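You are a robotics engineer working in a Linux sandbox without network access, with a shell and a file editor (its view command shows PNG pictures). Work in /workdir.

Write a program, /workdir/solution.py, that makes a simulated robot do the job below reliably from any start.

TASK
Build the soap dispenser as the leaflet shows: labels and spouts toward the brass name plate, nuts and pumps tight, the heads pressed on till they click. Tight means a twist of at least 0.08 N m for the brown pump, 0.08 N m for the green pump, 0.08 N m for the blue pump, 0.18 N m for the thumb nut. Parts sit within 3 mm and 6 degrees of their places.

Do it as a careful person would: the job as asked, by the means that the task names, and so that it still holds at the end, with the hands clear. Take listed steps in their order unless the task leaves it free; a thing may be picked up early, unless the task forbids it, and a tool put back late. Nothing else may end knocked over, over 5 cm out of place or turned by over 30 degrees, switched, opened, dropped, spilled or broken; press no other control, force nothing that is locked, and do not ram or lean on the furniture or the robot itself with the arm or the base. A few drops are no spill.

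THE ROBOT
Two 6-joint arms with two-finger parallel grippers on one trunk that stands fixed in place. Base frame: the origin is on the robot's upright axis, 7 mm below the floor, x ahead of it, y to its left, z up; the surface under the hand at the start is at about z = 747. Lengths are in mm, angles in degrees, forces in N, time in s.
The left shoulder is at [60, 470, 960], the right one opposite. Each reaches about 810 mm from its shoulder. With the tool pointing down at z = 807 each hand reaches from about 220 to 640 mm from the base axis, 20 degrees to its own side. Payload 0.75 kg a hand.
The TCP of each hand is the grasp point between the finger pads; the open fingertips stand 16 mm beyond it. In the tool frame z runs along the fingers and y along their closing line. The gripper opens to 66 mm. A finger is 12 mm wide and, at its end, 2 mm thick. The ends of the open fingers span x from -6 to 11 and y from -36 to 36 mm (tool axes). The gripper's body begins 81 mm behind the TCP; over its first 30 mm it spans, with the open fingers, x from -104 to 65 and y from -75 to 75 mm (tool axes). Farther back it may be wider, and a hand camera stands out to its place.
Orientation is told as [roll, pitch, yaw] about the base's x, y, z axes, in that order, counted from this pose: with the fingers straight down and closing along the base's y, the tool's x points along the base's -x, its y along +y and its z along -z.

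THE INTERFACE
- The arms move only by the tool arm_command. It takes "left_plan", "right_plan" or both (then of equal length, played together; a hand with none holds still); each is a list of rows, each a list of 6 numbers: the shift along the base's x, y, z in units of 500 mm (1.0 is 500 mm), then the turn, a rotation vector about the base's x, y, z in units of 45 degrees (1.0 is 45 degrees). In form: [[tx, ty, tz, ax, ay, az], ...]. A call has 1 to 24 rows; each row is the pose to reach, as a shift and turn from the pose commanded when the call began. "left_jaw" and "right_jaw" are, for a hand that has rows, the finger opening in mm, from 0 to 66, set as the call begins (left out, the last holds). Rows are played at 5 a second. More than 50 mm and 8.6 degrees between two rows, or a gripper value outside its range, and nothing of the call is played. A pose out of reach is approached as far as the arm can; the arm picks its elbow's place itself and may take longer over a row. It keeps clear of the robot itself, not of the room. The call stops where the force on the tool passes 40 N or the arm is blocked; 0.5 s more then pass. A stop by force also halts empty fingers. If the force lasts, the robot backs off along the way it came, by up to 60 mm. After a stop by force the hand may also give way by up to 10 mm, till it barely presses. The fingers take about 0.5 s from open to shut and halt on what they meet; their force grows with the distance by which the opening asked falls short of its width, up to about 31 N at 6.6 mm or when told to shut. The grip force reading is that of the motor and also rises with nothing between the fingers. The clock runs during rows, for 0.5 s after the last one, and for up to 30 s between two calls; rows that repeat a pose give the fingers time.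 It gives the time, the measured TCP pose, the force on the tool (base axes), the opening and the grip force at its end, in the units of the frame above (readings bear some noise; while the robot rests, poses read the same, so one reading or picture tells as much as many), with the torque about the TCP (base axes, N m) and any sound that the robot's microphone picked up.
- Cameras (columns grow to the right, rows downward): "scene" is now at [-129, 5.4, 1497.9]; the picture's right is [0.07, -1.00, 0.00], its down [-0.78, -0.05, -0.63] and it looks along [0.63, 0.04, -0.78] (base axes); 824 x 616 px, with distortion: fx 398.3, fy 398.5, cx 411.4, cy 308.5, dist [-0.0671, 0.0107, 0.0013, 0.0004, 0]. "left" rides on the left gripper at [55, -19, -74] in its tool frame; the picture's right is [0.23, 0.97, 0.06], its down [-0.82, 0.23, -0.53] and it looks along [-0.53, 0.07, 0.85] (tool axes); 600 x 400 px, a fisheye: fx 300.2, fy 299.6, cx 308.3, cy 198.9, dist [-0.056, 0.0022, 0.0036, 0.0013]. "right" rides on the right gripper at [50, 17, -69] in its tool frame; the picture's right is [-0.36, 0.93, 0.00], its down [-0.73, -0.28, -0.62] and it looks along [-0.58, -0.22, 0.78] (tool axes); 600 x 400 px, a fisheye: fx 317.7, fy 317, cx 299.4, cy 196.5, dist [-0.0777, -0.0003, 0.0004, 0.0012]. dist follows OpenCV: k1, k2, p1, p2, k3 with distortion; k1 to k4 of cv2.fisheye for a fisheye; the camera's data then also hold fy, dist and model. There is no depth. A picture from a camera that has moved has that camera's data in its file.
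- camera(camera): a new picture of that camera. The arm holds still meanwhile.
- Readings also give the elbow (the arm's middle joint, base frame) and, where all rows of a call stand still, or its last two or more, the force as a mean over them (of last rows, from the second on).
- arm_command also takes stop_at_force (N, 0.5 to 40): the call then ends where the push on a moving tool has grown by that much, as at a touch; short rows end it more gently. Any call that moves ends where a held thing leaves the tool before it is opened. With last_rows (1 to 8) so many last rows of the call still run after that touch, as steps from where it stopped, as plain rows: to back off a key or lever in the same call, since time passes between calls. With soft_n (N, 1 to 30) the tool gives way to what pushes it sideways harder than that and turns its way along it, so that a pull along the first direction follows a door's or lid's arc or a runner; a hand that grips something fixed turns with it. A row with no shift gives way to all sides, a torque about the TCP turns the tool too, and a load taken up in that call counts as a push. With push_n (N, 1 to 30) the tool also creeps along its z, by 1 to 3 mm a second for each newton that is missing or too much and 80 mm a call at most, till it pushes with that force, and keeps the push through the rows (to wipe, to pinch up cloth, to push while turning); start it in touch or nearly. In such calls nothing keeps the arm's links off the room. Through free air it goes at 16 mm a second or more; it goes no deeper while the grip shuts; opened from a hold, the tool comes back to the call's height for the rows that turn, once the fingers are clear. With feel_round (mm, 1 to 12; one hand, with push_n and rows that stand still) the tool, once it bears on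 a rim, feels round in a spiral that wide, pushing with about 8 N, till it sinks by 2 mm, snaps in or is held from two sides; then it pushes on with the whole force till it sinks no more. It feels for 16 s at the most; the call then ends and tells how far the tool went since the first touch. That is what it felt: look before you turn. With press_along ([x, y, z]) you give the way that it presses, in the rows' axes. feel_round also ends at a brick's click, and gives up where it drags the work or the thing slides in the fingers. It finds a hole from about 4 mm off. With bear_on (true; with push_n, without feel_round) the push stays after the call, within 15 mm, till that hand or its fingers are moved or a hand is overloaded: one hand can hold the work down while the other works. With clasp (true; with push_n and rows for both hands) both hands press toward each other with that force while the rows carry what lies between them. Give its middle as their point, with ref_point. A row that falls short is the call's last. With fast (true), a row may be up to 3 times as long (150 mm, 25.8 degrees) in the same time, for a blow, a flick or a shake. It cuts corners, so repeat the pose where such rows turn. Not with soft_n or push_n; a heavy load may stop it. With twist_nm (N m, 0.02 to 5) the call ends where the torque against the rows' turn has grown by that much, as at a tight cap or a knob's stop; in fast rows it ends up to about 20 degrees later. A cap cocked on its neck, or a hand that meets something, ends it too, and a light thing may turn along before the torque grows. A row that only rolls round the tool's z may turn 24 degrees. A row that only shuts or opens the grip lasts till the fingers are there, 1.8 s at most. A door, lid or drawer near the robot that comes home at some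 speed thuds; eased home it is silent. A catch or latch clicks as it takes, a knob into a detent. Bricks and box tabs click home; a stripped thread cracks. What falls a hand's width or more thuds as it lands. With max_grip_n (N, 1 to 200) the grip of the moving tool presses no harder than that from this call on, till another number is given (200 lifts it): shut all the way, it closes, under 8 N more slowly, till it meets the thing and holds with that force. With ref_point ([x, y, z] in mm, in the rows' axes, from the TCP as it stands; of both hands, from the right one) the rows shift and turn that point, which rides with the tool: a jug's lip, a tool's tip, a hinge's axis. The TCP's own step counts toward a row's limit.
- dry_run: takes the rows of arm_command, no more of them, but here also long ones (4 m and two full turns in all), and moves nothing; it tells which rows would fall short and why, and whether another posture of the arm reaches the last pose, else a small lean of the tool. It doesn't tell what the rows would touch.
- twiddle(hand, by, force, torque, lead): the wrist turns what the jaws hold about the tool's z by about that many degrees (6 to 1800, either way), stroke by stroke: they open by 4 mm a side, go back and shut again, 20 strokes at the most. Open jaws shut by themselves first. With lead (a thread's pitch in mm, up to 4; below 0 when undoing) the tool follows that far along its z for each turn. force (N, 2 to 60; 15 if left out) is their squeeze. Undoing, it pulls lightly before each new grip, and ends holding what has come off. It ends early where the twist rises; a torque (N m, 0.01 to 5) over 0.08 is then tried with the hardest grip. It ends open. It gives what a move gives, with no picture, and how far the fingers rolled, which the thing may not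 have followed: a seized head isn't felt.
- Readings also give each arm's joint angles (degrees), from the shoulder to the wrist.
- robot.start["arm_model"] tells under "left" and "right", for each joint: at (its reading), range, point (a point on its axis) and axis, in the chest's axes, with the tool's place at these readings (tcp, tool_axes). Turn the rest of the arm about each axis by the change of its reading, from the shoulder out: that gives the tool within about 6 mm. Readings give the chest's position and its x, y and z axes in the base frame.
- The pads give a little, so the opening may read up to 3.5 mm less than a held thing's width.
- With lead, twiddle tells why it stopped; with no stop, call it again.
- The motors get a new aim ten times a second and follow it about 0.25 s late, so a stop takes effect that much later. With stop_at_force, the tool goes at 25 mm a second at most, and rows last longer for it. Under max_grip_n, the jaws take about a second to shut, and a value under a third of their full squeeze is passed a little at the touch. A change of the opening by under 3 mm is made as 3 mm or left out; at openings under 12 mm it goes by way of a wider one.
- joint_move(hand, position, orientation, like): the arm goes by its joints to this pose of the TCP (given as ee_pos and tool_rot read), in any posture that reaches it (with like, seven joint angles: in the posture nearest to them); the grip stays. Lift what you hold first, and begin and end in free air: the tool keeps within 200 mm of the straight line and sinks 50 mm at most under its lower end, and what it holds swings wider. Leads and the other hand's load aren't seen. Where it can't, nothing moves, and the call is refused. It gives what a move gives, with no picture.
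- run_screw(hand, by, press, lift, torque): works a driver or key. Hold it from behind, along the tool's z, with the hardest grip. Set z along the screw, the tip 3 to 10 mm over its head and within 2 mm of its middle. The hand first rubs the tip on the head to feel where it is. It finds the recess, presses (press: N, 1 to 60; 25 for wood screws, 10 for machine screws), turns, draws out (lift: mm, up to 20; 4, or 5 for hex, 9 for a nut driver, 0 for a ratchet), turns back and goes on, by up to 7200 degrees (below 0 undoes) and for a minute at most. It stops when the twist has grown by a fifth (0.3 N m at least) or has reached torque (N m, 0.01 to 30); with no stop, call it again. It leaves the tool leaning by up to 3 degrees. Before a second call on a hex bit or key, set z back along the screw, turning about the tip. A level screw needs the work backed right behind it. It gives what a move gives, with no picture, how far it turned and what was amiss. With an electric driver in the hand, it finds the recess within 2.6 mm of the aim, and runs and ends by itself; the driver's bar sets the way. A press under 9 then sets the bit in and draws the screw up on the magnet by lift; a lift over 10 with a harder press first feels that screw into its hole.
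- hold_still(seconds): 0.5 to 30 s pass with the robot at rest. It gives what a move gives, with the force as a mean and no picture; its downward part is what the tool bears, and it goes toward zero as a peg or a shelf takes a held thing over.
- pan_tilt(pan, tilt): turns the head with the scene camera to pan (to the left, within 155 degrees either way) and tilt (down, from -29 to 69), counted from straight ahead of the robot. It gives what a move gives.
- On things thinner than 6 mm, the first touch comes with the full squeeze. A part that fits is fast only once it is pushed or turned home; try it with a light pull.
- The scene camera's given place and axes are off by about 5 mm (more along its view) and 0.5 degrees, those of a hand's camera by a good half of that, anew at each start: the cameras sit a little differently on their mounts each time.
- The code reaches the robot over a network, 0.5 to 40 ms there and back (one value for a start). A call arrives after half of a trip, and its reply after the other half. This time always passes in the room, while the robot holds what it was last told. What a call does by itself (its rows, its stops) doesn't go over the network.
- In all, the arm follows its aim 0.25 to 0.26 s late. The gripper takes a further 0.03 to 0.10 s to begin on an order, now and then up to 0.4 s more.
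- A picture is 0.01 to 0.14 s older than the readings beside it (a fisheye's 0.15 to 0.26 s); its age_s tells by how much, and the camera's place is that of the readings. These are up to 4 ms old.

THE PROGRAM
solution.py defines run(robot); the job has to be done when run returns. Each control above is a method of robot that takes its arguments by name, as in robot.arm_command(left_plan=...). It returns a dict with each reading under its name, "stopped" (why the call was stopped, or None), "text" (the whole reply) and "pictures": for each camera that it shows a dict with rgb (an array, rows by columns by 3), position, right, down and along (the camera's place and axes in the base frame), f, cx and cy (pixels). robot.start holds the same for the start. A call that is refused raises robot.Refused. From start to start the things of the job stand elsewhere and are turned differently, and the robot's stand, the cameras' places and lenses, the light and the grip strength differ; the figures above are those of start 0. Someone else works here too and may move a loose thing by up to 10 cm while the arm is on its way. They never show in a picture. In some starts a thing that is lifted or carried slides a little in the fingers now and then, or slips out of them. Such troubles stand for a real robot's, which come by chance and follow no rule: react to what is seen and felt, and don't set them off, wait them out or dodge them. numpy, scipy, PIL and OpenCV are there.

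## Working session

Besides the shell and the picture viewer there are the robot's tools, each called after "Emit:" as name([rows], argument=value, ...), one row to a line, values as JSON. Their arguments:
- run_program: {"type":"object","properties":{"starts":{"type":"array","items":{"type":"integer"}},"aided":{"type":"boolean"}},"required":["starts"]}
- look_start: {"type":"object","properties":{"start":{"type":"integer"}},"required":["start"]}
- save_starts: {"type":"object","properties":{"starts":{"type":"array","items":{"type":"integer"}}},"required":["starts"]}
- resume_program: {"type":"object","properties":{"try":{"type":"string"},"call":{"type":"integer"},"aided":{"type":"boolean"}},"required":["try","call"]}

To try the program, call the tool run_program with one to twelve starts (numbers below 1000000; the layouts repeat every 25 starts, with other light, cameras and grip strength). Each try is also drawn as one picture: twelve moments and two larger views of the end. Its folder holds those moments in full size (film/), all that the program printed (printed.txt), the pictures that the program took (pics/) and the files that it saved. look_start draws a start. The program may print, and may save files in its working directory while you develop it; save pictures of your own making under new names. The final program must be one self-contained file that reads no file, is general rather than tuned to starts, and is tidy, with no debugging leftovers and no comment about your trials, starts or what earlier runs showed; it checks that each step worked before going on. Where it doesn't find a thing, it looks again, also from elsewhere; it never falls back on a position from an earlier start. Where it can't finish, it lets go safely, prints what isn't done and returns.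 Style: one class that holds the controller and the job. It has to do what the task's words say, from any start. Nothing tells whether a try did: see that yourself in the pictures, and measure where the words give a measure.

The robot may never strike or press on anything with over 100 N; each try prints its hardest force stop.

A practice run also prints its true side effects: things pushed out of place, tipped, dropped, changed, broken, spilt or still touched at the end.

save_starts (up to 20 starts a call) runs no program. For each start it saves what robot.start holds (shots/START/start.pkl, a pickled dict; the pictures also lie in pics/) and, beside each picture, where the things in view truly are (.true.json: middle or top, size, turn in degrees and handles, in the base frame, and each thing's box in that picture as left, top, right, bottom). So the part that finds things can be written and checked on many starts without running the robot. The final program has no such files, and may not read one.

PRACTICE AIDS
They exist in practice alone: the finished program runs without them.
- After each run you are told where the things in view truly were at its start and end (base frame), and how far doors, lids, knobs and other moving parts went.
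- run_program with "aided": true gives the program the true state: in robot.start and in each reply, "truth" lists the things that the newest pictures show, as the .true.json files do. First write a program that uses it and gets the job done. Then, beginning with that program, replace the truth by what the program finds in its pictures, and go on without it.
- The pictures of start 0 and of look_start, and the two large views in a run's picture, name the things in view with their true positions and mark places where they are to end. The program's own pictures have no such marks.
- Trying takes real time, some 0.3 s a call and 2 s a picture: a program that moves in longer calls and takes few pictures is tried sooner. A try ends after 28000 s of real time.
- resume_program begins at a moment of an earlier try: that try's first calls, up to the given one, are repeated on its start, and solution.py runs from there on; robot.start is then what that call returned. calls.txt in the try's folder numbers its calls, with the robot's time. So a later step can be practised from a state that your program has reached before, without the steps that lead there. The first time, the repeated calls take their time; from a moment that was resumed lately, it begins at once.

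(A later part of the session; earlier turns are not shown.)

```bash
cd /workdir && cat src/60_moving.py src/70_handling.py | head -c 29000
```

```text
    # Moving. Paths are lists of joint angles as the arm reads them.

    def solve(self, arm, poses):
        return inverse(invert(arm.root.pose) @ poses @ invert(arm.slack.pose)) - arm.bias

    def obstacles(self, *but):
        """The solids of the room and of the things in it. The table's top comes first.

        The bar's low rest is only known roughly, and gets a wide berth unless that leads nowhere.
        """
        things = [self.solids(thing) for thing in without(self.known(), but) if not thing.hand]
        return np.concatenate([placed(TABLE_TOP, self.table.pose), self.fixtures, *things,
                               *self.bar_rest * (self.mishaps < 3)])

    def balls(self, arm, jaw=0):
        """The balls of a hand and its load."""
        load = hull(arm.load, arm.load.pose) if arm.load else np.zeros((0, 4))
        return np.r_[hand_balls(max(jaw, self.opening(arm))), load]

    def room(self, arm, path, balls, solids):
        """The free distance round the forearm and the hand's balls, at each posture."""
        elbow, wrist, tool = forward(path + arm.bias)
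        forearm = carry(arm.root.pose, np.linspace(wrist, elbow, 5, axis=-2))
        points = np.concatenate([carry(arm.root.pose @ tool, balls[:, :3]), forearm], -2)
        return np.min(clearance(solids, points) - np.r_[balls[:, 3], [40] * 5], -1)

    def band(self, arm, joints):
        return friction(joints)[0] * arm.stiction

    def play(self, arm, path, jaw=None, force=None, **options):
        """Runs a path and tells whether it was stopped.

        The rows aim past each joint's dead band, and past its give under the force.
        """
        start, lag, plan = commanded(arm.joints, arm.lag), arm.lag, [np.zeros(6)]
        for before, joints in zip([arm.joints, *path], path):
            band = self.band(arm, joints)
            moves = abs(joints - before) > 0.02
            lag = np.where(moves, np.sign(joints - before) * band, np.clip(lag, -band, band))
            if force is not None:
                lag = give(joints, force)
            step = gap(commanded(joints, lag), start)
            count = int(max(length((step - plan[-1]).reshape(2, 3)) / (47, 8.1))) + 1
            plan += list(np.linspace(plan[-1], step, count + 1)[1:])
        if jaw is not None:
            options[f"{arm.name}_jaw"] = float(jaw)
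        return self.send(arm, plan[1:], path[-1] + lag, **options)

    def send(self, arm, steps, aim, **options):
        """Plays steps from the commanded pose, which end with the joints aimed at these angles."""
        plan = np.array([*steps[:23], steps[:24][-1]]) / np.repeat([500, 45], 3)
        reply = self.call("arm_command", **{f"{arm.name}_plan": plan.tolist()}, **options)
        stopped = bool(reply["stopped"]) or "out of reach" in reply["text"] or len(steps) > 24
        arm.lag = -friction(arm.joints)[1] * bool(reply["stopped"]) if stopped else aim - arm.joints
        return stopped

    def roll(self, arm, angle, pace=23, pitch=0, **options):
        """Turns the wrist alone to an angle, following a thread. Tells whether it was stopped."""
        start, by = commanded(arm.joints, arm.lag), angle - arm.joints[5] - arm.lag[5]
        step = np.r_[start[:3, 2] * pitch / 360, start[:3, 2]] * by
        aim = inverse(nudge(start, step)) - friction(arm.joints)[1]
        steps = np.linspace(0 * step, step, int(abs(by) / pace) + 2)[1:]
        return self.send(arm, steps, aim, **options)

    def swing(self, arm, path, jaw=None):
        """Runs a path through free air. What the joints fall short shows their friction."""
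        before = arm.lag / self.band(arm, arm.joints)
        if self.play(arm, path, jaw):
            raise RuntimeError(f"the {arm.name} arm was stopped: {self.reading['stopped']}")
        if self.reading[f"{arm.name}_force"][2] > 15:
            raise RuntimeError(f"the {arm.name} hand has come down on something")
        band, short = self.band(arm, arm.joints), path[-1] - arm.joints
        change = (arm.lag - short) / band - np.clip(before, -1, 1)
        if length(path[-1] - path[0]) < 15 and abs(before[1]) < 1.5:
            learnt = 0.5 * short * change / (change ** 2 + 1) / np.maximum(band, 0.5)
            arm.stiction = np.clip(arm.stiction * np.exp(np.clip(learnt, -0.2, 0.2)), 0.6, 2.2)
        arm.lag = np.clip(arm.lag, -band, band)

    def stay(self, arm, rows=1, **options):
        """Holds the commanded pose, while the fingers or a push do their work."""
        options[f"{arm.name}_plan"] = [[0.0] * 6] * rows
        return self.call("arm_command", **options)

    def jaw(self, arm, opening, **options):
        self.stay(arm, 3, **{f"{arm.name}_jaw": float(opening)}, **options)

    def push(self, arm, joints, force):
        self.play(arm, [joints] * 3, force=-Z * force)

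    def line(self, arm, goal, pace=20, excess=8):
        """A straight path to a tool pose, with so many mm to a row."""
        step = gap(goal, self.tool(arm))
        count = int(np.clip(max(length(step[:3]) / pace, length(step[3:]) / 5) + 1, 1, 20))
        path = self.solve(arm, nudge(self.tool(arm), np.linspace(0 * step, step, count + 1)[1:]))
        if headroom(path).min() < -excess:
            raise RuntimeError(f"the {arm.name} hand can't reach its goal")
        return path

    def glide(self, arm, goal, pace=20):
        self.swing(arm, self.line(arm, goal, pace))

    def trim(self, arm, goal, tip=ROOM):
        """Corrects a small sideways miss of a point of the tool without the sticky shoulder."""
        joints, weights = arm.joints + arm.bias, np.array([1, 1, 0.2, 0.7, 0.7, 1.5])
        here = self.tool(arm) @ tip
        rates = leverage(arm.root.pose, forward(joints)[2], here[:3, 3]) @ jacobian(joints)
        rates = rates * weights[:, None] * (1, 0, 1, 1, 1, 1)
        step = np.linalg.solve(rates.T @ rates + 0.3 * np.eye(6),
                               rates.T @ (gap(goal @ tip, here) * weights))
        self.swing(arm, [arm.joints + step * (abs(step) > 0.02)])

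    def settle(self, arm, goal, tolerance=1.0, pace=20):
        """Brings the tool to a pose in free air, creeping up on it against the friction."""
        for _ in range(6):
            miss = gap(goal, self.tool(arm))
            if abs(miss[2]) > 1 + tolerance or length(miss) > 5:
                self.glide(arm, goal, pace)
            elif max(length(miss[:2]), length(miss[3:])) > tolerance:
                self.trim(arm, goal)
            else:
                break

    def route(self, arm, goal, jaw):
        """A path to a posture that keeps the arm and its load clear of everything."""
        balls, solids, ends = self.balls(arm, jaw), self.obstacles(), np.array([arm.joints, goal])
        spare, best, found = self.room(arm, ends, balls, solids), None, 0
        for attempt in range(300):
            raising = self.random.uniform(0, min(4 * attempt, 40), (2, 1))
            vias = ends + raising * (0, -1, 0.3, 0, 0.7, 0)
            vias += self.random.normal(0, min(attempt / 6, 15), (2, 6)) * (0.5, 0, 1, 0.5, 0.7, 1)
            path = through(np.r_[ends[:1], np.clip(vias, LOWEST, HIGHEST), ends[1:]])
            places = forward(refined(path, 3))[2][:, :3, 3]
            needed = np.min(spare[:, None] - 2 + length(places - places[[0, -1], None]) / 5, 0)
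            lack = np.max(np.minimum(needed, 35) - self.room(arm, refined(path, 3), balls, solids))
            cost = len(path) + 10 * max(lack, 0)
            if not best or cost < best.cost:
                best = Record(path=path, cost=cost, lack=lack)
            found += lack <= 0
            if found > 3 or (found and not attempt):
                break
        if best.lack > 8:
            raise RuntimeError(f"no free way for the {arm.name} hand")
        return refined(best.path, 2 if arm.load is self.stand else 1)[1:]

    def travel(self, arm, goal, jaw=None):
        """Takes an arm to a posture, after parking the other one."""
        for other in self.arms:
            if other is not arm and not other.parked:
                self.park(other)
        arm.parked = False
        self.follow_route(arm, goal, jaw)

    def follow_route(self, arm, goal, jaw):
        path, arm.haven = self.route(arm, goal, jaw or 0), None
        for piece in np.array_split(path, len(path) // 17 + 1):
            self.swing(arm, piece, jaw)
        arm.haven = self.tool(arm)[:3, 3]

    def retreat(self, arm):
        """Takes a hand straight back to where its last travel ended."""
        tool = self.tool(arm)
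        if arm.haven is not None and length(arm.haven - tool[:3, 3]) > 10:
            self.swing(arm, self.line(arm, shift(arm.haven - tool[:3, 3]) @ tool, 12, excess=13))

    def park(self, arm):
        side = np.sign(arm.shoulder[1, 3])
        self.follow_route(arm, inverse(shift((200, 50 * side, 100)) @ DOWN), None)
        arm.parked = True

    # Planning moves

    def table_edge(self):
        """The outline of the bare table that has been seen, as an upright solid."""
        bare = np.uint8(self.bare > 0.3).reshape(len(set(self.cells[:, 0])), -1)
        bare = cv2.morphologyEx(bare, cv2.MORPH_OPEN, np.ones((5, 5)), borderValue=0)
        return np.insert(ConvexHull(self.cells[bare.ravel() > 0, :2]).equations, 2, 0, 1)[None]

    def effort(self, arm, tools):
        tilt = slant(-tools[..., :3, 2])
        return strain(self.solve(arm, tools)) + np.where(tilt > 76, np.inf, (tilt / 50) ** 2)

    def takings(self, arm, thing, grips, others):
        """Grips on a thing where the hand fits in, and their costs: the easiest and some more."""
        tools = self.pose(thing) @ np.array([grip.pose for grip in grips])
        costs = self.effort(arm, tools) + [grip.cost for grip in grips]
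        jaws = np.array([grip.jaw for grip in grips]) * np.isfinite(costs)
        solids = np.r_[others, self.solids(thing)]
        for jaw in set(jaws) - {0}:
            room = self.room(arm, self.solve(arm, tools[jaws == jaw]), hand_balls(jaw), solids)
            costs[jaws == jaw] += np.where(room < 0, np.inf, np.exp(-abs(room)))
        costs += self.random.uniform(0, 0.2 + self.mishaps, len(grips))
        usable = np.argsort(costs)[:np.isfinite(costs).sum()]
        usable = np.r_[usable[:40], self.random.permutation(usable[40:])[:40]]
        return [grips[index] for index in usable], costs[usable]

    def access(self, thing, others):
        """The cost of the easiest way to take a thing from among these solids."""
        best = np.inf
        for arm in self.arms:
            for grip, cost in zip(*self.takings(arm, thing, thing.grips, others)):
                way = cost + 1.5 < best and self.way(arm, thing, thing.pose, grip, others, 0)
                best = min(best, cost + way.risk) if way else best
        return best

    def way(self, arm, thing, pose, grip, others, rise):
        """The shifts that lead out from a grip on a thing at this pose, and their risk.

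        With a rise, the thing is in the dispenser and the way leads that far straight up.
        """
        tool, balls = pose @ grip.pose, hand_balls(grip.jaw)
        solids = others if thing.hand else np.r_[others, placed(thing.shape.solids, pose)]
        if self.room(arm, self.solve(arm, tool[None]), balls, solids)[0] < 0:
            return None
        flat = [unit(axis * (1, 1, 0)) for axis in (-tool[:3, 2], pose[:3, 2], -pose[:3, 2])]
        direct = [70 * Z, -80 * tool[:3, 2]] + [130 * pose[:3, 2]] * int(0.2 < pose[2, 2] < 0.98)
        outs, ways = direct + [size * axis for size in (70, 150) for axis in flat], []
        for rank, out in enumerate([rise * Z] if rise else outs):
            shifts = np.outer((0, 0.12, 0.3, 0.5, 0.75, 1), out)
            if rank >= len(direct):
                shifts = shifts[[0, 1, 2, 3, 5, 5]] + np.outer((0, 12, 12, 12, 12, 60), Z)
            path = self.solve(arm, shift(shifts) @ tool)
            if headroom(path).min() < 0:
                continue
            room = self.room(arm, path, balls, solids[1:])
            if not rise:
                track = refined(np.r_[shifts, shifts[-1:] + 45 * Z], 4)
                load = clearance(others[1:], hull(thing, pose)[:, :3] + track[:, None]).min(-1)
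                load -= np.minimum(np.where(length(track) < 20, -3, 3), load[0] - 2)
                room = np.minimum(room, load[1:].reshape(-1, 4).min(-1))
            if room.min() > 0 and room[-1] > 4:
                ways.append(Record(shifts=shifts, risk=rank / 5 + 3 * np.exp(-room / 3).max()))
                if room.min() > 4:
                    break
        return min(ways, key=lambda way: way.risk, default=None)

    def plan(self, thing, goals, grips, costs=0, rise=0, keep_off=()):
        """The easiest move of a thing to one of the goals: an arm, a grip and both ways."""
        others, moves = self.obstacles(thing), []
        crowded = np.concatenate([others, *keep_off])
        for arm in [thing.hand] if thing.hand else self.arms:
            if thing.hand:
                usable = [altered(arm.grip, pose=invert(thing.pose))]
                taking, ways_in = 0, {0: Record(risk=0)}
            else:
                (usable, taking), ways_in = self.takings(arm, thing, grips, others), {}
            poses = np.reshape([grip.pose for grip in usable], (-1, 4, 4))
            totals = (taking + self.effort(arm, goals[:, None] @ poses)
                      + np.reshape(costs, (-1, 1)) + 0.2 * arm.parked)
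            trials = np.zeros(len(goals))
            for row, column in zip(*np.unravel_index(np.argsort(totals, None), totals.shape)):
                total, grip = totals[row, column], usable[column]
                lowest = min((move.cost for move in moves), default=np.inf)
                if trials.sum() > 200 or total + 0.3 >= lowest:
                    break
                if trials[row] > 3 + 400 / len(goals):
                    continue
                if column not in ways_in:
                    ways_in[column] = self.way(arm, thing, self.pose(thing), grip, others,
                                               thing.mounted and thing.fitting.rise)
                way_in = ways_in[column]
                way_out = way_in and self.way(arm, thing, goals[row], grip, crowded, rise)
                trials[row] += 20 if way_out else bool(way_in)
                if way_out:
                    moves.append(Record(arm=arm, grip=grip, goal=goals[row], way_in=way_in,
                                        way_out=way_out, cost=total + way_in.risk + way_out.risk))
        return min(moves, key=lambda move: move.cost, default=None)

    def seats(self, thing):
        """The poses on the base where a part may go and no other one is."""
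        taken = [other.seat[:3, 3] for other in self.parts if other.mounted and other is not thing]
        return np.concatenate([shift(place) @ thing.fitting.spins for place in thing.places
                               if all(length(spot - place) > 5 for spot in taken)])

    def free_spots(self, thing, rests, keep_off):
        """Resting poses on bare table, and their costs for being near other things or the edge."""
        cells = self.cells[(self.bare > 0.3) & (self.cells[:, 0] < 620)
                           & (abs(self.cells[:, 1]) < 580)]
        spots = (self.table.pose @ shift(self.random.choice(cells, 2500))
                 @ turn(Z, self.random.uniform(0, 360, 2500)) @ self.random.choice(rests, 2500))
        points = carry(spots, hull(thing, ROOM)[:, :3])
        margin = -clearance(self.table_edge(), points).max(-1) - (45 if thing.round else 30)
        solids = np.concatenate([self.obstacles(thing)[1:], placed(STAND_PLACE, self.home),
                                 *self.bar_rest, *keep_off])
        shadows = points * (1, 1, 0) + carry(self.table.pose, 6 * Z)
        room = np.minimum(clearance(solids, shadows), clearance(solids, points)).min(-1)
        fine = (room > 20 - 1.5 * self.mishaps) & (margin > -3 * self.mishaps)
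        return spots[fine], 3 * np.exp(-room[fine] / 30) + 4 * np.exp(-margin[fine] / 30)

    def plan_mount(self, thing):
        """The move that takes a part to its seat, or the stand back to its place."""
        if not thing.fitting:
            return self.plan(thing, self.home[None], thing.grips)
        return self.plan(thing, self.site @ shift(Z * thing.fitting.fall) @ self.seats(thing),
                         [grip for grip in thing.grips if grip.final], rise=thing.fitting.rise)

    def onward(self, thing, poses, site):
        """Each arm's effort to mount a part from each of these poses, by its reach alone."""
        tools = np.array([grip.pose for grip in thing.grips if grip.final])
        seats, efforts = site @ self.seats(thing)[:, None] @ tools, []
        for arm in self.arms:
            mounting = np.maximum(*[self.effort(arm, shift(Z * height) @ seats)
                                    for height in (0, thing.fitting.rise)]).min(0)
            best = np.argsort(mounting + self.random.uniform(0, 2, len(tools)))[:60]
            taking = self.effort(arm, poses[:, None] @ tools[best])
            efforts.append(np.min(taking + mounting[best], -1))
        return np.array(efforts)

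    def plan_relay(self, thing, rests, waiting):
        """A move to a free spot away from the waiting things; if possible, one to mount from."""
        keep_off = self.reserved + [self.solids(other, 40) for other in waiting]
        spots, costs = self.free_spots(thing, rests, keep_off)
        costs += length(spots[:, :3, 3] - self.pose(thing)[:3, 3]) / 500
        costs += self.random.uniform(0, 0.5, len(costs))
        onward = self.onward(thing, spots, self.site) if thing.fitting else 0 * costs[None]
        astray, moves = 12 + length(spots[:, :2, 3] - (330, 0)) / 40, []
        for _ in range(8):
            move = self.plan(thing, spots, thing.grips, costs + np.minimum(onward.min(0), astray),
                             keep_off=keep_off)
            if not move:
                break
            move.sequel = self.plan_mount(altered(thing, pose=move.goal, hand=None, mounted=False))
            if move.sequel:
                return move
            moves.append(move)
            spacing = length(spots[:, :3, 3] - move.goal[:3, 3])
            costs += 2 * (spacing < 50)
            onward[onward[:, spacing < 1].min(1).argmin()] += 2
        return moves[self.random.integers(len(moves))] if moves else None

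    def plan_tug(self, thing):
        """A drag of a badly placed part into the open and toward an arm."""
        steps = np.concatenate([circle(24) * size for size in (35, 80)])
        tracks = shift(np.linspace(0 * steps, steps, 8, axis=1)) @ thing.pose
        points = carry(tracks, hull(thing, ROOM)[:, :3])
        room = np.minimum(clearance(self.obstacles(thing)[1:], points),
                          -clearance(self.table_edge(), points)).min(-1)
        span = np.min([length(points[:, -1].mean(1) - arm.shoulder[:3, 3]) for arm in self.arms], 0)
        costs = abs(span - 480) / 25 + 8 * np.exp(-room[:, -1] / 30)
        free = room.min(-1) > np.minimum(room[:, 0] - 1, 8)
        return self.plan(thing, tracks[free, -1], pinches(thing), costs[free])

    # Picking up and putting down

    def confirm(self, arm, thing, planned):
        """Looks whether a thing still is where a move was planned for."""
        self.look(arm)
        if not thing.trust or max(departure(thing, self.pose(thing), planned)) > 15:
            raise RuntimeError(f"the {thing.name} isn't where it was")

    def shut(self, arm, thing):
        self.jaw(arm, 0)
        if abs(self.opening(arm) + 1 - arm.grip.width) > arm.grip.leeway:
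            thing.trust, thing.fit, thing.upset = 0, 0, max(thing.upset, 1)
            raise RuntimeError(f"the grip missed the {thing.name}")

    def grasp(self, thing, move):
        """Closes a hand on a thing, and tells the thing's pose in it."""
        arm, grip, shifts, planned = move.arm, move.grip, move.way_in.shifts, self.pose(thing)
        self.note("move", thing, arm, move.cost, move.goal[:3, 3], grip.width,
                  slant(-(planned @ grip.pose)[:3, 2]), shifts[-1])
        arm.grip = grip
        self.travel(arm, self.solve(arm, shift(shifts[-1]) @ planned @ grip.pose), grip.jaw)
        self.confirm(arm, thing, planned)
        path = self.solve(arm, shift(shifts) @ self.pose(thing) @ grip.pose)
        if self.room(arm, path, self.balls(arm), self.obstacles(thing)[1:]).min() < -4:
            raise RuntimeError(f"something has come in the way to the {thing.name}")
        if length(shifts[-1] * (1, 1, 0)) > 60:
            self.swing(arm, through([arm.joints, path[-2]]))
        self.settle(arm, shift(shifts[2]) @ self.pose(thing) @ grip.pose, 2)
        self.confirm(arm, thing, planned)
        self.settle(arm, self.pose(thing) @ grip.pose, 1.0, 8)
        held = invert(self.tool(arm)) @ self.pose(thing)
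        self.shut(arm, thing)
        self.note("gripped", thing, self.opening(arm), gap(held, invert(grip.pose)))
        return shift(-Y * carry(held @ grip.pose, 11 * Z)) @ held

    def pick(self, thing, move):
        arm, held = move.arm, self.grasp(thing, move)
        self.assume(thing, held, (0.8, 0.3, 0.8, 0.7, 1, 0.7), hand=arm)
        arm.load, arm.sighted, start = thing, None, self.tool(arm)
        for offset in move.way_in.shifts[[1, -2, -1]]:
            self.glide(arm, shift(offset) @ start, 12)
        self.look(arm)

    def holding(self, arm, pose):
        """The tool pose that brings the arm's load to this pose."""
        return pose @ invert(arm.load.pose)

    def release(self, arm, pose, sigma, under):
        thing, arm.load = arm.load, None
        thing.upset = int(under is self.table and thing.upset > 0)
        self.assume(thing, pose, sigma, under=under)
        self.let_go(arm)

    def let_go(self, arm):
        self.jaw(arm, arm.grip.jaw)
        self.retreat(arm)
        self.look(arm)

    def relay(self, thing, move):
        """Carries a thing to another place on the table."""
        arm, shifts = move.arm, move.way_out.shifts
        if not thing.hand:
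            self.pick(thing, move)
        self.travel(arm, self.solve(arm, self.holding(arm, shift(shifts[-1]) @ move.goal)))
        self.look(arm)
        self.settle(arm, self.holding(arm, shift(shifts[1]) @ move.goal), 2)
        self.play(arm, self.line(arm, self.holding(arm, shift(-Z) @ move.goal), 3))
        self.push(arm, arm.joints, 0)
        self.jaw(arm, self.opening(arm) + 4)
        thing.trust = 0
        rest = self.table.pose @ grounded(thing.shape, invert(self.table.pose) @ move.goal)
        self.release(arm, rest, (3, 3, 0.3, 0.2, 0.2, 5), self.table)

    def pull(self, thing, move):
        """Drags a thing along the table, as hard as that takes."""
        arm, aim = move.arm, move.goal @ invert(self.grasp(thing, move))
        ahead = unit(gap(aim, self.tool(arm))[:3] * (1, 1, 0))
        for force in range(5 * (thing is self.base), 22, 4):
            if gap(aim, self.tool(arm))[:3] @ ahead > 4:
                self.play(arm, self.line(arm, aim, 5) + give(arm.joints, force * ahead))
        self.push(arm, arm.joints, 0)
        thing.pose, thing.trust = shift(gap(self.tool(arm), aim)[:3] * (1, 1, 0)) @ move.goal, 0
        self.loosen(thing, (4, 4, 0, 0, 0, 3))
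        arm.haven = self.tool(arm)[:3, 3] + move.way_out.shifts[-1]
        self.let_go(arm)

    def set_aside(self, thing, *waiting):
        """Moves a thing to a free spot. A neighbour that keeps the hand off it goes first.

        What can't be set down in its usual stance is laid on its side, or else dragged.
        """
        for attempt in range(9 if thing.fitting else 5):
            self.find(thing)
            taken = thing if attempt < 5 else altered(thing, grips=pinches(thing))
            if blocker := len(waiting) < 2 and attempt % 5 < 2 and self.blocker(taken, waiting):
                self.set_aside(blocker, thing, *waiting)
            elif move := self.plan_relay(thing, thing.rests[:3 if attempt > 2 else 1], waiting):
                return self.relay(thing, move)
            elif attempt == 1 and len(waiting) < 2:
                self.make_room(thing, *waiting)
            elif move := attempt > 4 and self.plan_tug(thing):
                return self.pull(thing, move)
        raise RuntimeError(f"the {thing.name} can't be moved")

    def make_room(self, thing, *waiting):
        """Clears the other parts off a spot that a thing could go to, and go on from."""
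        others, emptied = without(self.loose_parts(), (thing, *waiting)), copy(self)
        emptied.things = without(self.things, others)
        move = emptied.plan_relay(thing, thing.rests[:1], waiting)
        for other in others if move and move.sequel else ():
            if self.distance(other, placed(thing.shape.solids, move.goal)) < 45:
                arrived = altered(thing, pose=move.goal, mounted=False)
                self.set_aside(other, thing, arrived, *waiting)

    def put_down(self, thing):
        """Frees a hand of its load: in its usual stance, on its side, or at last as it hangs."""
        hanging = grounded(thing.shape, shift(-self.pose(thing)[None, :3, 3]) @ self.pose(thing))
        for rests in (thing.rests[:1], thing.rests, hanging):
            for height in (0, 6, 12):
                if move := self.plan_relay(thing, shift(Z * height) @ rests, ()):
                    return self.relay(thing, move)
                thing.upset = 1
        raise RuntimeError(f"the {thing.name} can't be put down")

    def loose_parts(self):
        return [part for part in self.parts if not (part.mounted or part.hand or part is self.bar)]

    def distance(self, thing, solids):
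        return clearance(solids, hull(thing, self.pose(thing))[:, :3]).min()

    def blocker(self, thing, waiting):
        """The neighbour that keeps the hands off a thing, if any. The stand is the last resort."""
        cost = min(self.access(thing, self.obstacles(thing)), 15)
        movable = self.loose_parts() + [self.stand] * int(cost + 2 * self.mishaps > 9)
        others = sorted(without(movable, (thing, *waiting)),
                        key=lambda other: self.distance(thing, self.solids(other)))[:5]
        if cost > 3.5 and others:
            for gone in [[other] for other in others] + [others[:count] for count in range(2, 6)]:
                if self.access(thing, self.obstacles(thing, *gone)) < cost - 2.5:
                    return gone[-1]
        return None

    def restore_stand(self):
        """Puts the pump stand back if it has been moved."""
        for _ in range(5):
            self.find(self.stand)
            if length(gap(self.stand.pose, self.home)) < 22:
                return
            if move := self.plan_mount(self.stand):
                self.relay(self.stand, move)
            else:
                self.set_aside(self.stand)
        raise RuntimeError("the pump stand isn't back in its place")
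```

```bash
cd /workdir && cat src/80_job.py
```

```text
    # Bringing the base within reach. The hands have to come straight down on it.

    def stretch(self, poses):
        """The longest span from shoulder to wrist that the work takes, at each pose of the base."""
        wrists = carry(poses, np.r_[grid(POCKETS, [0], [230]), grid(POSTS, [0], [190])] + Z * HAND)
        return np.min([length(wrists - arm.root.pose[:3, 3]) for arm in self.arms], 0).max(-1)

    def dragged(self, handle, step):
        """The poses that the base trails through when a point on its long axis is pulled."""
        track = [self.base.pose @ shift(X * handle)]
        for _ in range(6):
            swerve = np.cross(track[-1][:3, 0] * handle, step) / (handle ** 2 + GYRATION ** 2)
            track.append(nudge(track[-1], np.r_[step, np.degrees(swerve)] / 6))
        return track @ shift(-X * handle)

    def in_way(self, thing, track):
        gaps = clearance(FINISHED, carry(invert(track), hull(thing, thing.pose)[:, :3])).min(-1)
        return gaps.min() < min(16, gaps[0] - 3)

    def hindrance(self, thing, solids):
        """The cost of taking a thing past these solids and the room's own."""
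        return self.access(thing, np.r_[self.obstacles(*self.things[1:]), solids])

    def stuck(self):
        """The parts that can't be cleared away while the base stands where it does."""
        return [self.bar] + [part for part in self.loose_parts()
                             if self.hindrance(part, self.solids(self.base, 3)) > 9]

    def choose_drag(self):
        """The easiest drag of the base to where it leaves room for everything else."""
        drags = grid(range(-300, 301, 15), range(-300, 301, 15), [0], (0, *POSTS))
        fixed, stuck = self.obstacles(self.base, *self.loose_parts())[1:], self.stuck()
        corners, top, best = hull(self.base, ROOM)[:, :3], self.table_edge(), Record(cost=np.inf)
        wanted = [thing for thing in stuck if self.hindrance(thing, self.deck) < 15]
        for *step, handle in drags[np.argsort(length(drags[:, :3]))]:
            track = self.dragged(handle, step)
            stretch, points = self.stretch(track[-1]), carry(track, corners)
            cost = any(step) + length(step) / 100 + max(stretch - 575, 0) / 12
            if cost >= best.cost or stretch > (588 if any(step) else 594):
                continue
            room = clearance(fixed, points).min(-1)
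            overhang = np.mean(clearance(top, points) > CELL / 2, -1)
            if (room.min() < min(14, room[0] - 3) or overhang[-1] > max(overhang[0], 0.25)
                    or any(self.in_way(thing, track) for thing in stuck + [self.stand])):
                continue
            cost += any(step) * (3 * np.exp(-room[-1] / 20) + 6 * overhang[-1])
            cost += sum(self.in_way(part, track) for part in self.loose_parts())
            if cost < best.cost:
                cost += sum(min(self.onward(part, part.pose[None], track[-1]).min(), 8) * weight
                            for part, weight in zip(self.parts, (0.08, 0.08, 0.08, 0.5)))
            if cost < best.cost and all(self.hindrance(thing, placed(FINISHED, track[-1], 3)) < 15
                                        for thing in wanted):
                best = Record(handle=handle, step=np.array(step), track=track, cost=cost)
        if best.cost == np.inf:
            raise RuntimeError("there is no place within reach for the base")
        return best

    def clear_way(self, track):
        """Moves the parts that the base would run into, or that it or the stand would wall in."""
        walls = np.r_[placed(FINISHED, self.site, 3), placed(self.stand.shape.solids, self.home, 3)]
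        self.reserved = [placed(FINISHED, pose) for pose in track]
        self.reserved.append(placed(FINISHED, self.site, 15))
        for part in without(self.loose_parts(), self.stuck()):
            if self.in_way(part, track) or self.hindrance(part, walls) > 5:
                self.set_aside(part)
        self.restore_stand()

    def slide(self, drag):
        """Drags the base, which is too heavy to lift, a stretch toward its site."""
        base, step = self.base, drag.step / np.ceil(length(drag.step) / 100)
        goal = self.dragged(drag.handle, step)[-1]
        grips = [grip for grip in base.grips if abs(grip.pose[0, 3] - drag.handle) < 55]
        move = self.plan(base, goal[None], grips)
        if move:
            self.pull(base, move)
        elif blocker := self.blocker(altered(base, grips=grips), ()):
            self.set_aside(blocker, base)
        else:
            raise RuntimeError("no hand gets at the base")

    def place_base(self):
        for _ in range(10):
            self.read_mark(self.base)
            drag = self.choose_drag()
            self.site = drag.track[-1]
            self.note("site", drag.handle, drag.step, drag.cost, self.stretch(self.base.pose))
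            self.clear_way(drag.track)
            if not drag.step.any():
                return
            self.slide(drag)
        raise RuntimeError("the base doesn't come within reach")

    # Mounting a part

    def target(self, thing, height=0):
        """The pose this high over a part's seat, in line with the part that carries it."""
        seat = thing.seat.copy()
        if thing.support:
            level = seat[2, 3] - thing.support.seat[2, 3]
            seat[:2, 3] = carry(thing.support.pose, Z * level)[:2]
        return self.base.pose @ shift(Z * height) @ seat

    def miss(self, thing, tip=ROOM):
        return gap(self.pose(thing) @ tip, self.target(thing) @ tip)

    def lead(self, thing, gate, offset=0):
        """How far a part's worst point is beside a gate, and how high above it."""
        misses = np.array([self.miss(thing, tip)[:3] - offset for tip in gate.tips])
        return length(misses[:, :2]).max(), misses[:, 2].max() - gate.entry

    def fetch(self, thing):
        """Brings a part over its seat, by way of other spots if no single grip can do that."""
        for relays in range(5):
            if not self.read_mark(self.base):
                raise LookupError("the name plate can't be made out")
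            sure = self.read_mark(thing)
            self.site = self.base.pose
            move = sure and self.plan_mount(thing)
            if move:
                arm = move.arm
                thing.seat = shift(-Z * thing.fitting.fall) @ invert(self.site) @ move.goal
                self.pick(thing, move)
                self.check_hold(arm)
                above = self.holding(arm, self.target(thing, thing.fitting.rise))
                self.travel(arm, self.solve(arm, above))
                self.confirm(arm, self.base, self.site)
                return arm
            if relays:
                self.make_room(thing)
            self.set_aside(thing)
        raise RuntimeError(f"no grip brings the {thing.name} to its place")

    def check_hold(self, arm):
        thing = arm.load
        stray = gap(invert(thing.pose) @ shift(11 * Z), arm.grip.pose @ shift(11 * Z))
        if length(stray * (1, 1, 0.6, 0.5, 0.5, 0.2)) > thing.fitting.slip or not thing.trust:
            self.note("stray", stray)
            raise RuntimeError(f"the {thing.name} has slid in the fingers")

    def line_up(self, arm, gate, offset):
        """Brings the load down to a gate in shrinking steps, looking after each one."""
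        def goal(height):
            return self.holding(arm, shift(offset) @ self.target(thing, gate.entry + height))
        thing = arm.load
        if self.miss(thing)[2] > gate.entry + 20:
            self.settle(arm, goal(20), 3, 10)
        for _ in range(9):
            self.look(arm)
            self.check_hold(arm)
            sideways, height = self.lead(thing, gate, offset)
            self.note("line", np.r_[sideways, height], self.miss(thing, gate.tips.mean(0)))
            if height < -3 or (height < 5.5 and sideways < gate.tolerance):
                return
            if height < 4:
                self.trim(arm, goal(height), thing.pose @ gate.tips.mean(0))
            else:
                self.glide(arm, goal(max(0.55 * height, 2.5)), 3)

    def lower(self, arm, height, offset=0 * Z):
        goal = self.holding(arm, shift(offset) @ self.target(arm.load, height))
        return self.play(arm, self.line(arm, goal, 2))

    def sink(self, arm, gate, offset):
        """Lowers the load into a gate, and tells whether it went in.

        A head takes a light push. A nut hardly sinks, but its thread may seize it with a jerk.
        """
        thing = arm.load
        stopped = self.lower(arm, gate.entry - gate.depth, offset)
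        if thing.kind == "head":
            self.press(arm, thing, (12, 15))
        if thing.fast or (thing.kind == "nut" and stopped):
            return True
        self.look(arm)
        sideways, height = self.lead(thing, gate)
        self.note("sunk", np.r_[sideways, height], self.miss(thing), self.reading[f"{arm.name}_force"])
        if thing.kind == "nut" and sideways < 1.6:
            return height < 2
        return (height < -gate.depth / 2 and sideways < 3 + 2 * gate.tolerance
                and length(self.miss(thing)[3:5]) < 9)

    def press(self, arm, thing, forces):
        """Pushes a head down ever harder till it clicks. Tells whether it gave way instead."""
        joints, start = arm.joints, self.tool(arm)
        for force in forces:
            self.push(arm, joints, force)
            self.note("push", force, self.reading[f"{arm.name}_force"], self.tool(arm)[:3, 3])
            gone = length(gap(self.tool(arm), start)[:3]) > 11
            if thing.fast or gone:
                break
        self.push(arm, arm.joints, 0)
        return gone and not thing.fast

    def draw_back(self, arm, gate):
        """Lifts the load out of a gate, and tells whether it came. A caught nut doesn't."""
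        before, nut = self.tool(arm), arm.load.kind == "nut"
        lift = 11 if nut else 8 + max(gate.entry - self.miss(arm.load)[2], 0)
        self.play(arm, self.line(arm, shift(lift * Z) @ before, 3))
        self.note("pulled", gap(self.tool(arm), before), self.reading[f"{arm.name}_force"])
        caught = nut and length(gap(self.tool(arm), before)[:3] * (0.7, 0.7, 1)) < 3.5
        if caught:
            self.push(arm, arm.joints, 0)
        return not caught

    def mount(self, thing):
        """Puts a part on its seat. Further tries vary the aim where the camera is least sure."""
        arm = self.fetch(thing)
        away = unit(gap(self.pose(thing), self.tool(arm) @ arm.camera.pose)[:3] * (1, 1, 0))
        for gate in thing.fitting.gates:
            for distance in (0, 0, 1.2, -1.2, 2.4, -2.4):
                offset = distance * (away + self.random.normal(0, 0.3) * np.cross(Z, away))
                self.line_up(arm, gate, offset)
                if self.sink(arm, gate, offset) or not self.draw_back(arm, gate):
                    break
            else:
                raise RuntimeError(f"the {thing.name} won't go in")
        if thing.kind in ("bottle", "pump"):
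            self.lower(arm, thing.fitting.rest)
        self.leave(arm)

    def leave(self, arm, doubt=1):
        """Lets go of a part in its place."""
        thing = arm.load
        rest = invert(self.base.pose) @ self.target(thing, thing.fitting.rest * (not thing.fast))
        self.jolt(1)
        self.release(arm, rest, doubt * np.array([1, 1, 1, 0.2, 0.2, 5]), self.base)

    # Fastening a part

    def over(self, arm, thing, level):
        """The tool pose, at its present roll, with the pads on a part's axis at this level."""
        axis = self.target(thing) @ shift(Z * (level + 11))
        axis[:2, 3] = carry(self.pose(thing), 8 * Z)[:2]
        return axis @ turn(Z, heading((invert(axis) @ self.tool(arm))[:3, 1]) - 90) @ DOWN

    def come_over(self, thing, jaw):
        """Brings the handier arm upright over a mounted part."""
        tool = self.target(thing, 75) @ DOWN
        postures = [np.r_[self.solve(arm, tool)[:5], 0] for arm in self.arms]
        choice = np.argmin(strain(np.array(postures)) + [arm.parked / 2 for arm in self.arms])
        arm, joints = self.arms[choice], postures[choice]
        arm.grip, joints[5] = thing.grips[0], arm.joints[5]
        self.travel(arm, joints, jaw)
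        self.confirm(arm, thing, self.pose(thing))
        return arm

    def twist(self, arm):
        return -np.dot(self.reading[f"{arm.name}_wrist_torque"], self.read_tool(arm.name)[:3, 2])

    def torque_up(self, arm, torque):
        """Turns on in small steps, well past the torque or till the part begins to roll out of
        the fingers, and tells the highest twist."""
        twists, opening = [0], max(self.opening(arm), arm.grip.width - 2.5)
        while (len(twists) < 22 and arm.joints[5] < 172 and self.opening(arm) > opening - 1
               and np.mean(twists[-2:]) < torque + 0.11):
            self.roll(arm, arm.joints[5] + arm.lag[5] + 1.5, 2)
            twists.append(self.twist(arm))
        self.note("twists", (1000 * np.array(twists)).astype(int), arm.joints[5])
        self.jolt(2)
        return np.convolve(twists, (0.5, 0.5)).max()

    def tighten(self, thing):
        """Screws a nut or pump down stroke by stroke, till it is tight.

        Once it is snug, it is taken nearer the middle of the pads, off the wrist's axis.
        """
        fitting, arm = thing.fitting, self.come_over(thing, thing.grips[0].jaw)
        height, twist = np.clip(self.miss(thing)[2], 0, fitting.rest), 0
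        self.settle(arm, self.over(arm, thing, height + 28), 2)
        for _ in range(int(1.5 * fitting.rest / fitting.pitch) + 3):
            self.roll(arm, -STROKE)
            self.confirm(arm, thing, self.pose(thing))
            height = np.clip(self.miss(thing)[2], 0, fitting.rest)
            aside = shift(-2.5 * X * (twist > 0.12))
            self.settle(arm, self.over(arm, thing, height + 8.5) @ aside, 1, 4)
            self.shut(arm, thing)
            self.push(arm, arm.joints, 4)
            start = arm.joints[5]
            stopped = twist > 0.12 or self.roll(arm, STROKE, 14, fitting.pitch, twist_nm=0.1)
            self.note("stroke", height, arm.joints[5], stopped, self.miss(thing), self.opening(arm))
            sunk = min(height, fitting.pitch * (arm.joints[5] - start) / 360)
            thing.pose = shift(-Z * sunk) @ thing.pose
            self.loosen(thing, (0.3, 0.3, 0.6 * fitting.pitch, 0, 0, 0))
            self.jolt(0.5)
            twist = self.torque_up(arm, fitting.torque) if stopped else 0
            thing.fast = twist > fitting.torque + 0.07
            if thing.fast:
                return self.let_go(arm)
            self.jaw(arm, arm.grip.jaw)
        raise RuntimeError(f"the {thing.name} doesn't come tight")

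    def press_home(self, thing):
        """Presses a stiff head on with the shut fingertips."""
        arm = self.come_over(thing, 30)
        for level in (55, 45):
            self.settle(arm, self.over(arm, thing, level) @ shift(-3.6 * X), 1, 5)
            self.look(arm)
        self.jaw(arm, 6)
        self.play(arm, self.line(arm, self.over(arm, thing, 30) @ shift(-3.6 * X), 2))
        if self.press(arm, thing, range(12, 41, 4)):
            self.lose(thing)
        self.loosen(thing, (0.5, 0.5, 8, 1, 1, 2))
        self.jolt(2)
        self.retreat(arm)
        self.let_go(arm)
        if not thing.fast:
            raise RuntimeError(f"the {thing.name} didn't click")

    def straighten(self, thing):
        """Turns a head on its stem till the spout points toward the name plate."""
        arm = self.come_over(thing, thing.grips[0].jaw)
        askew = heading((invert(self.pose(thing)) @ self.tool(arm))[:3, 1])
        self.roll(arm, (arm.joints[5] + askew + 90) % 180 - 90)
        for level in (45, 30):
            self.settle(arm, self.over(arm, thing, level), 2)
            self.confirm(arm, thing, self.pose(thing))
        self.settle(arm, self.over(arm, thing, 9), 1, 4)
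        self.shut(arm, thing)
        start = arm.joints[5]
        self.roll(arm, np.clip(start + self.miss(thing)[5], -STROKE, STROKE), 5)
        thing.pose = thing.pose @ turn(Z, start - arm.joints[5])
        self.loosen(thing, self.freedom(thing))
        self.let_go(arm)

    def present(self, thing):
        """Whether a mounted part is still there. One that didn't show is looked at anew."""
        fits = [thing.fit]
        while len(fits) < 5 and thing.fit <= GOOD_FIT:
            self.examine(thing)
            fits.append(thing.fit)
        thing.trust = max(thing.trust, *fits) if max(fits) > POOR_FIT + 0.1 else 0
        return thing.trust > 0

    def seated(self, thing):
        distance, angle = departure(thing, self.pose(thing), self.target(thing, 1))
        self.note("seated", thing, self.miss(thing), int(100 * thing.fit), int(100 * thing.trust))
        return distance < 3 + thing.fast and angle < 6

    def install(self, thing):
        self.current = thing
        self.note("begin", thing)
        self.find(self.base)
        if self.stretch(self.base.pose) > 599:
            self.place_base()
        if thing.mounted and not self.present(thing):
            self.lose(thing)
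        in_place = self.engaged if thing.fitting.rest else self.seated
        if not thing.mounted or not (thing.fast or in_place(thing)):
            self.mount(thing)
        if thing.fitting.pitch and not thing.fast:
            self.tighten(thing)
        elif thing.kind == "head" and not thing.fast:
            self.press_home(thing)
        for _ in range(3):
            if thing.kind == "head" and self.present(thing) and abs(self.miss(thing)[5]) > 2.5:
                self.straighten(thing)
        thing.done = self.present(thing) and self.seated(thing)
        if not thing.done:
            self.loosen(thing, 2 * self.freedom(thing))
            self.examine(thing)
            thing.done = self.present(thing) and self.seated(thing)
        if not thing.done and not (thing.fast and thing.trust):
            raise RuntimeError(f"the {thing.name} doesn't sit in its place")

    # The job

    def lose(self, thing):
        """Takes a thing to have fallen, and to lie somewhere below where it was."""
        place = shift(self.pose(thing)[:3, 3] * (1, 1, 0))
        self.assume(thing, self.table.pose @ place @ thing.rests[0], (30, 30, 1, 1, 1, 15),
                    under=self.table)
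        thing.trust, thing.upset, thing.fast = 0, 1, False
        thing.votes[:] = 0

    def engaged(self, thing):
        """Whether a part is down on its seat, where a thread may have caught it."""
        miss = self.miss(thing)
        return thing.fitting and length(miss[:2]) < 5 and miss[2] < thing.fitting.rest + 4

    def recover(self):
        """Gets the hands free and clear after a mishap."""
        for arm in self.arms:
            if arm.grip and (arm.load or not arm.parked):
                thing = arm.load
                self.push(arm, arm.joints, 0)
                self.jolt(3)
                empty = self.opening(arm) < 4.5
                if thing and empty and length(self.miss(thing)[:2]) > 12:
                    self.lose(thing)
                    arm.load = None
                elif thing and (empty or self.engaged(thing)):
                    self.leave(arm, 3)
                if arm.load:
                    arm.sighted = None
                    self.loosen(thing, 2 * self.freedom(thing))
                else:
                    self.jaw(arm, arm.grip.jaw)
                self.retreat(arm)
                self.look(arm)
                if arm.load:
                    self.put_down(arm.load)

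    def attempt(self, step, *arguments):
        """Does a step, starting it afresh after a mishap, and tells whether it worked."""
        for mishaps in range(9):
            self.mishaps = mishaps
            try:
                if mishaps:
                    self.recover()
                step(*arguments)
                return True
            except (RuntimeError, LookupError, ValueError, self.robot.Refused) as trouble:
                print(f"Trouble: {trouble}")
                self.note("trouble")
        return False

    def assemble(self):
        """Follows the leaflet's steps. A part that fails gets a second turn within its step."""
        for parts in (self.bottles, [self.bar], self.nuts, self.pumps, self.heads):
            for part in parts * 2:
                if not part.done and not self.attempt(self.install, part):
                    self.attempt(self.recover)
            if not all(part.done or part.fast for part in parts):
                return

    def build(self):
        if self.attempt(self.survey):
            if self.attempt(self.place_base):
                self.assemble()
            for step in (self.recover, self.overview, self.restore_stand):
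                self.attempt(step)
        self.attempt(self.overview)
        missing = [part.name for part in self.parts if not part.done]
        print("Not done: " + ", ".join(missing) if missing else "The dispenser is built.")


def run(robot):
    Dispenser(robot).build()
```

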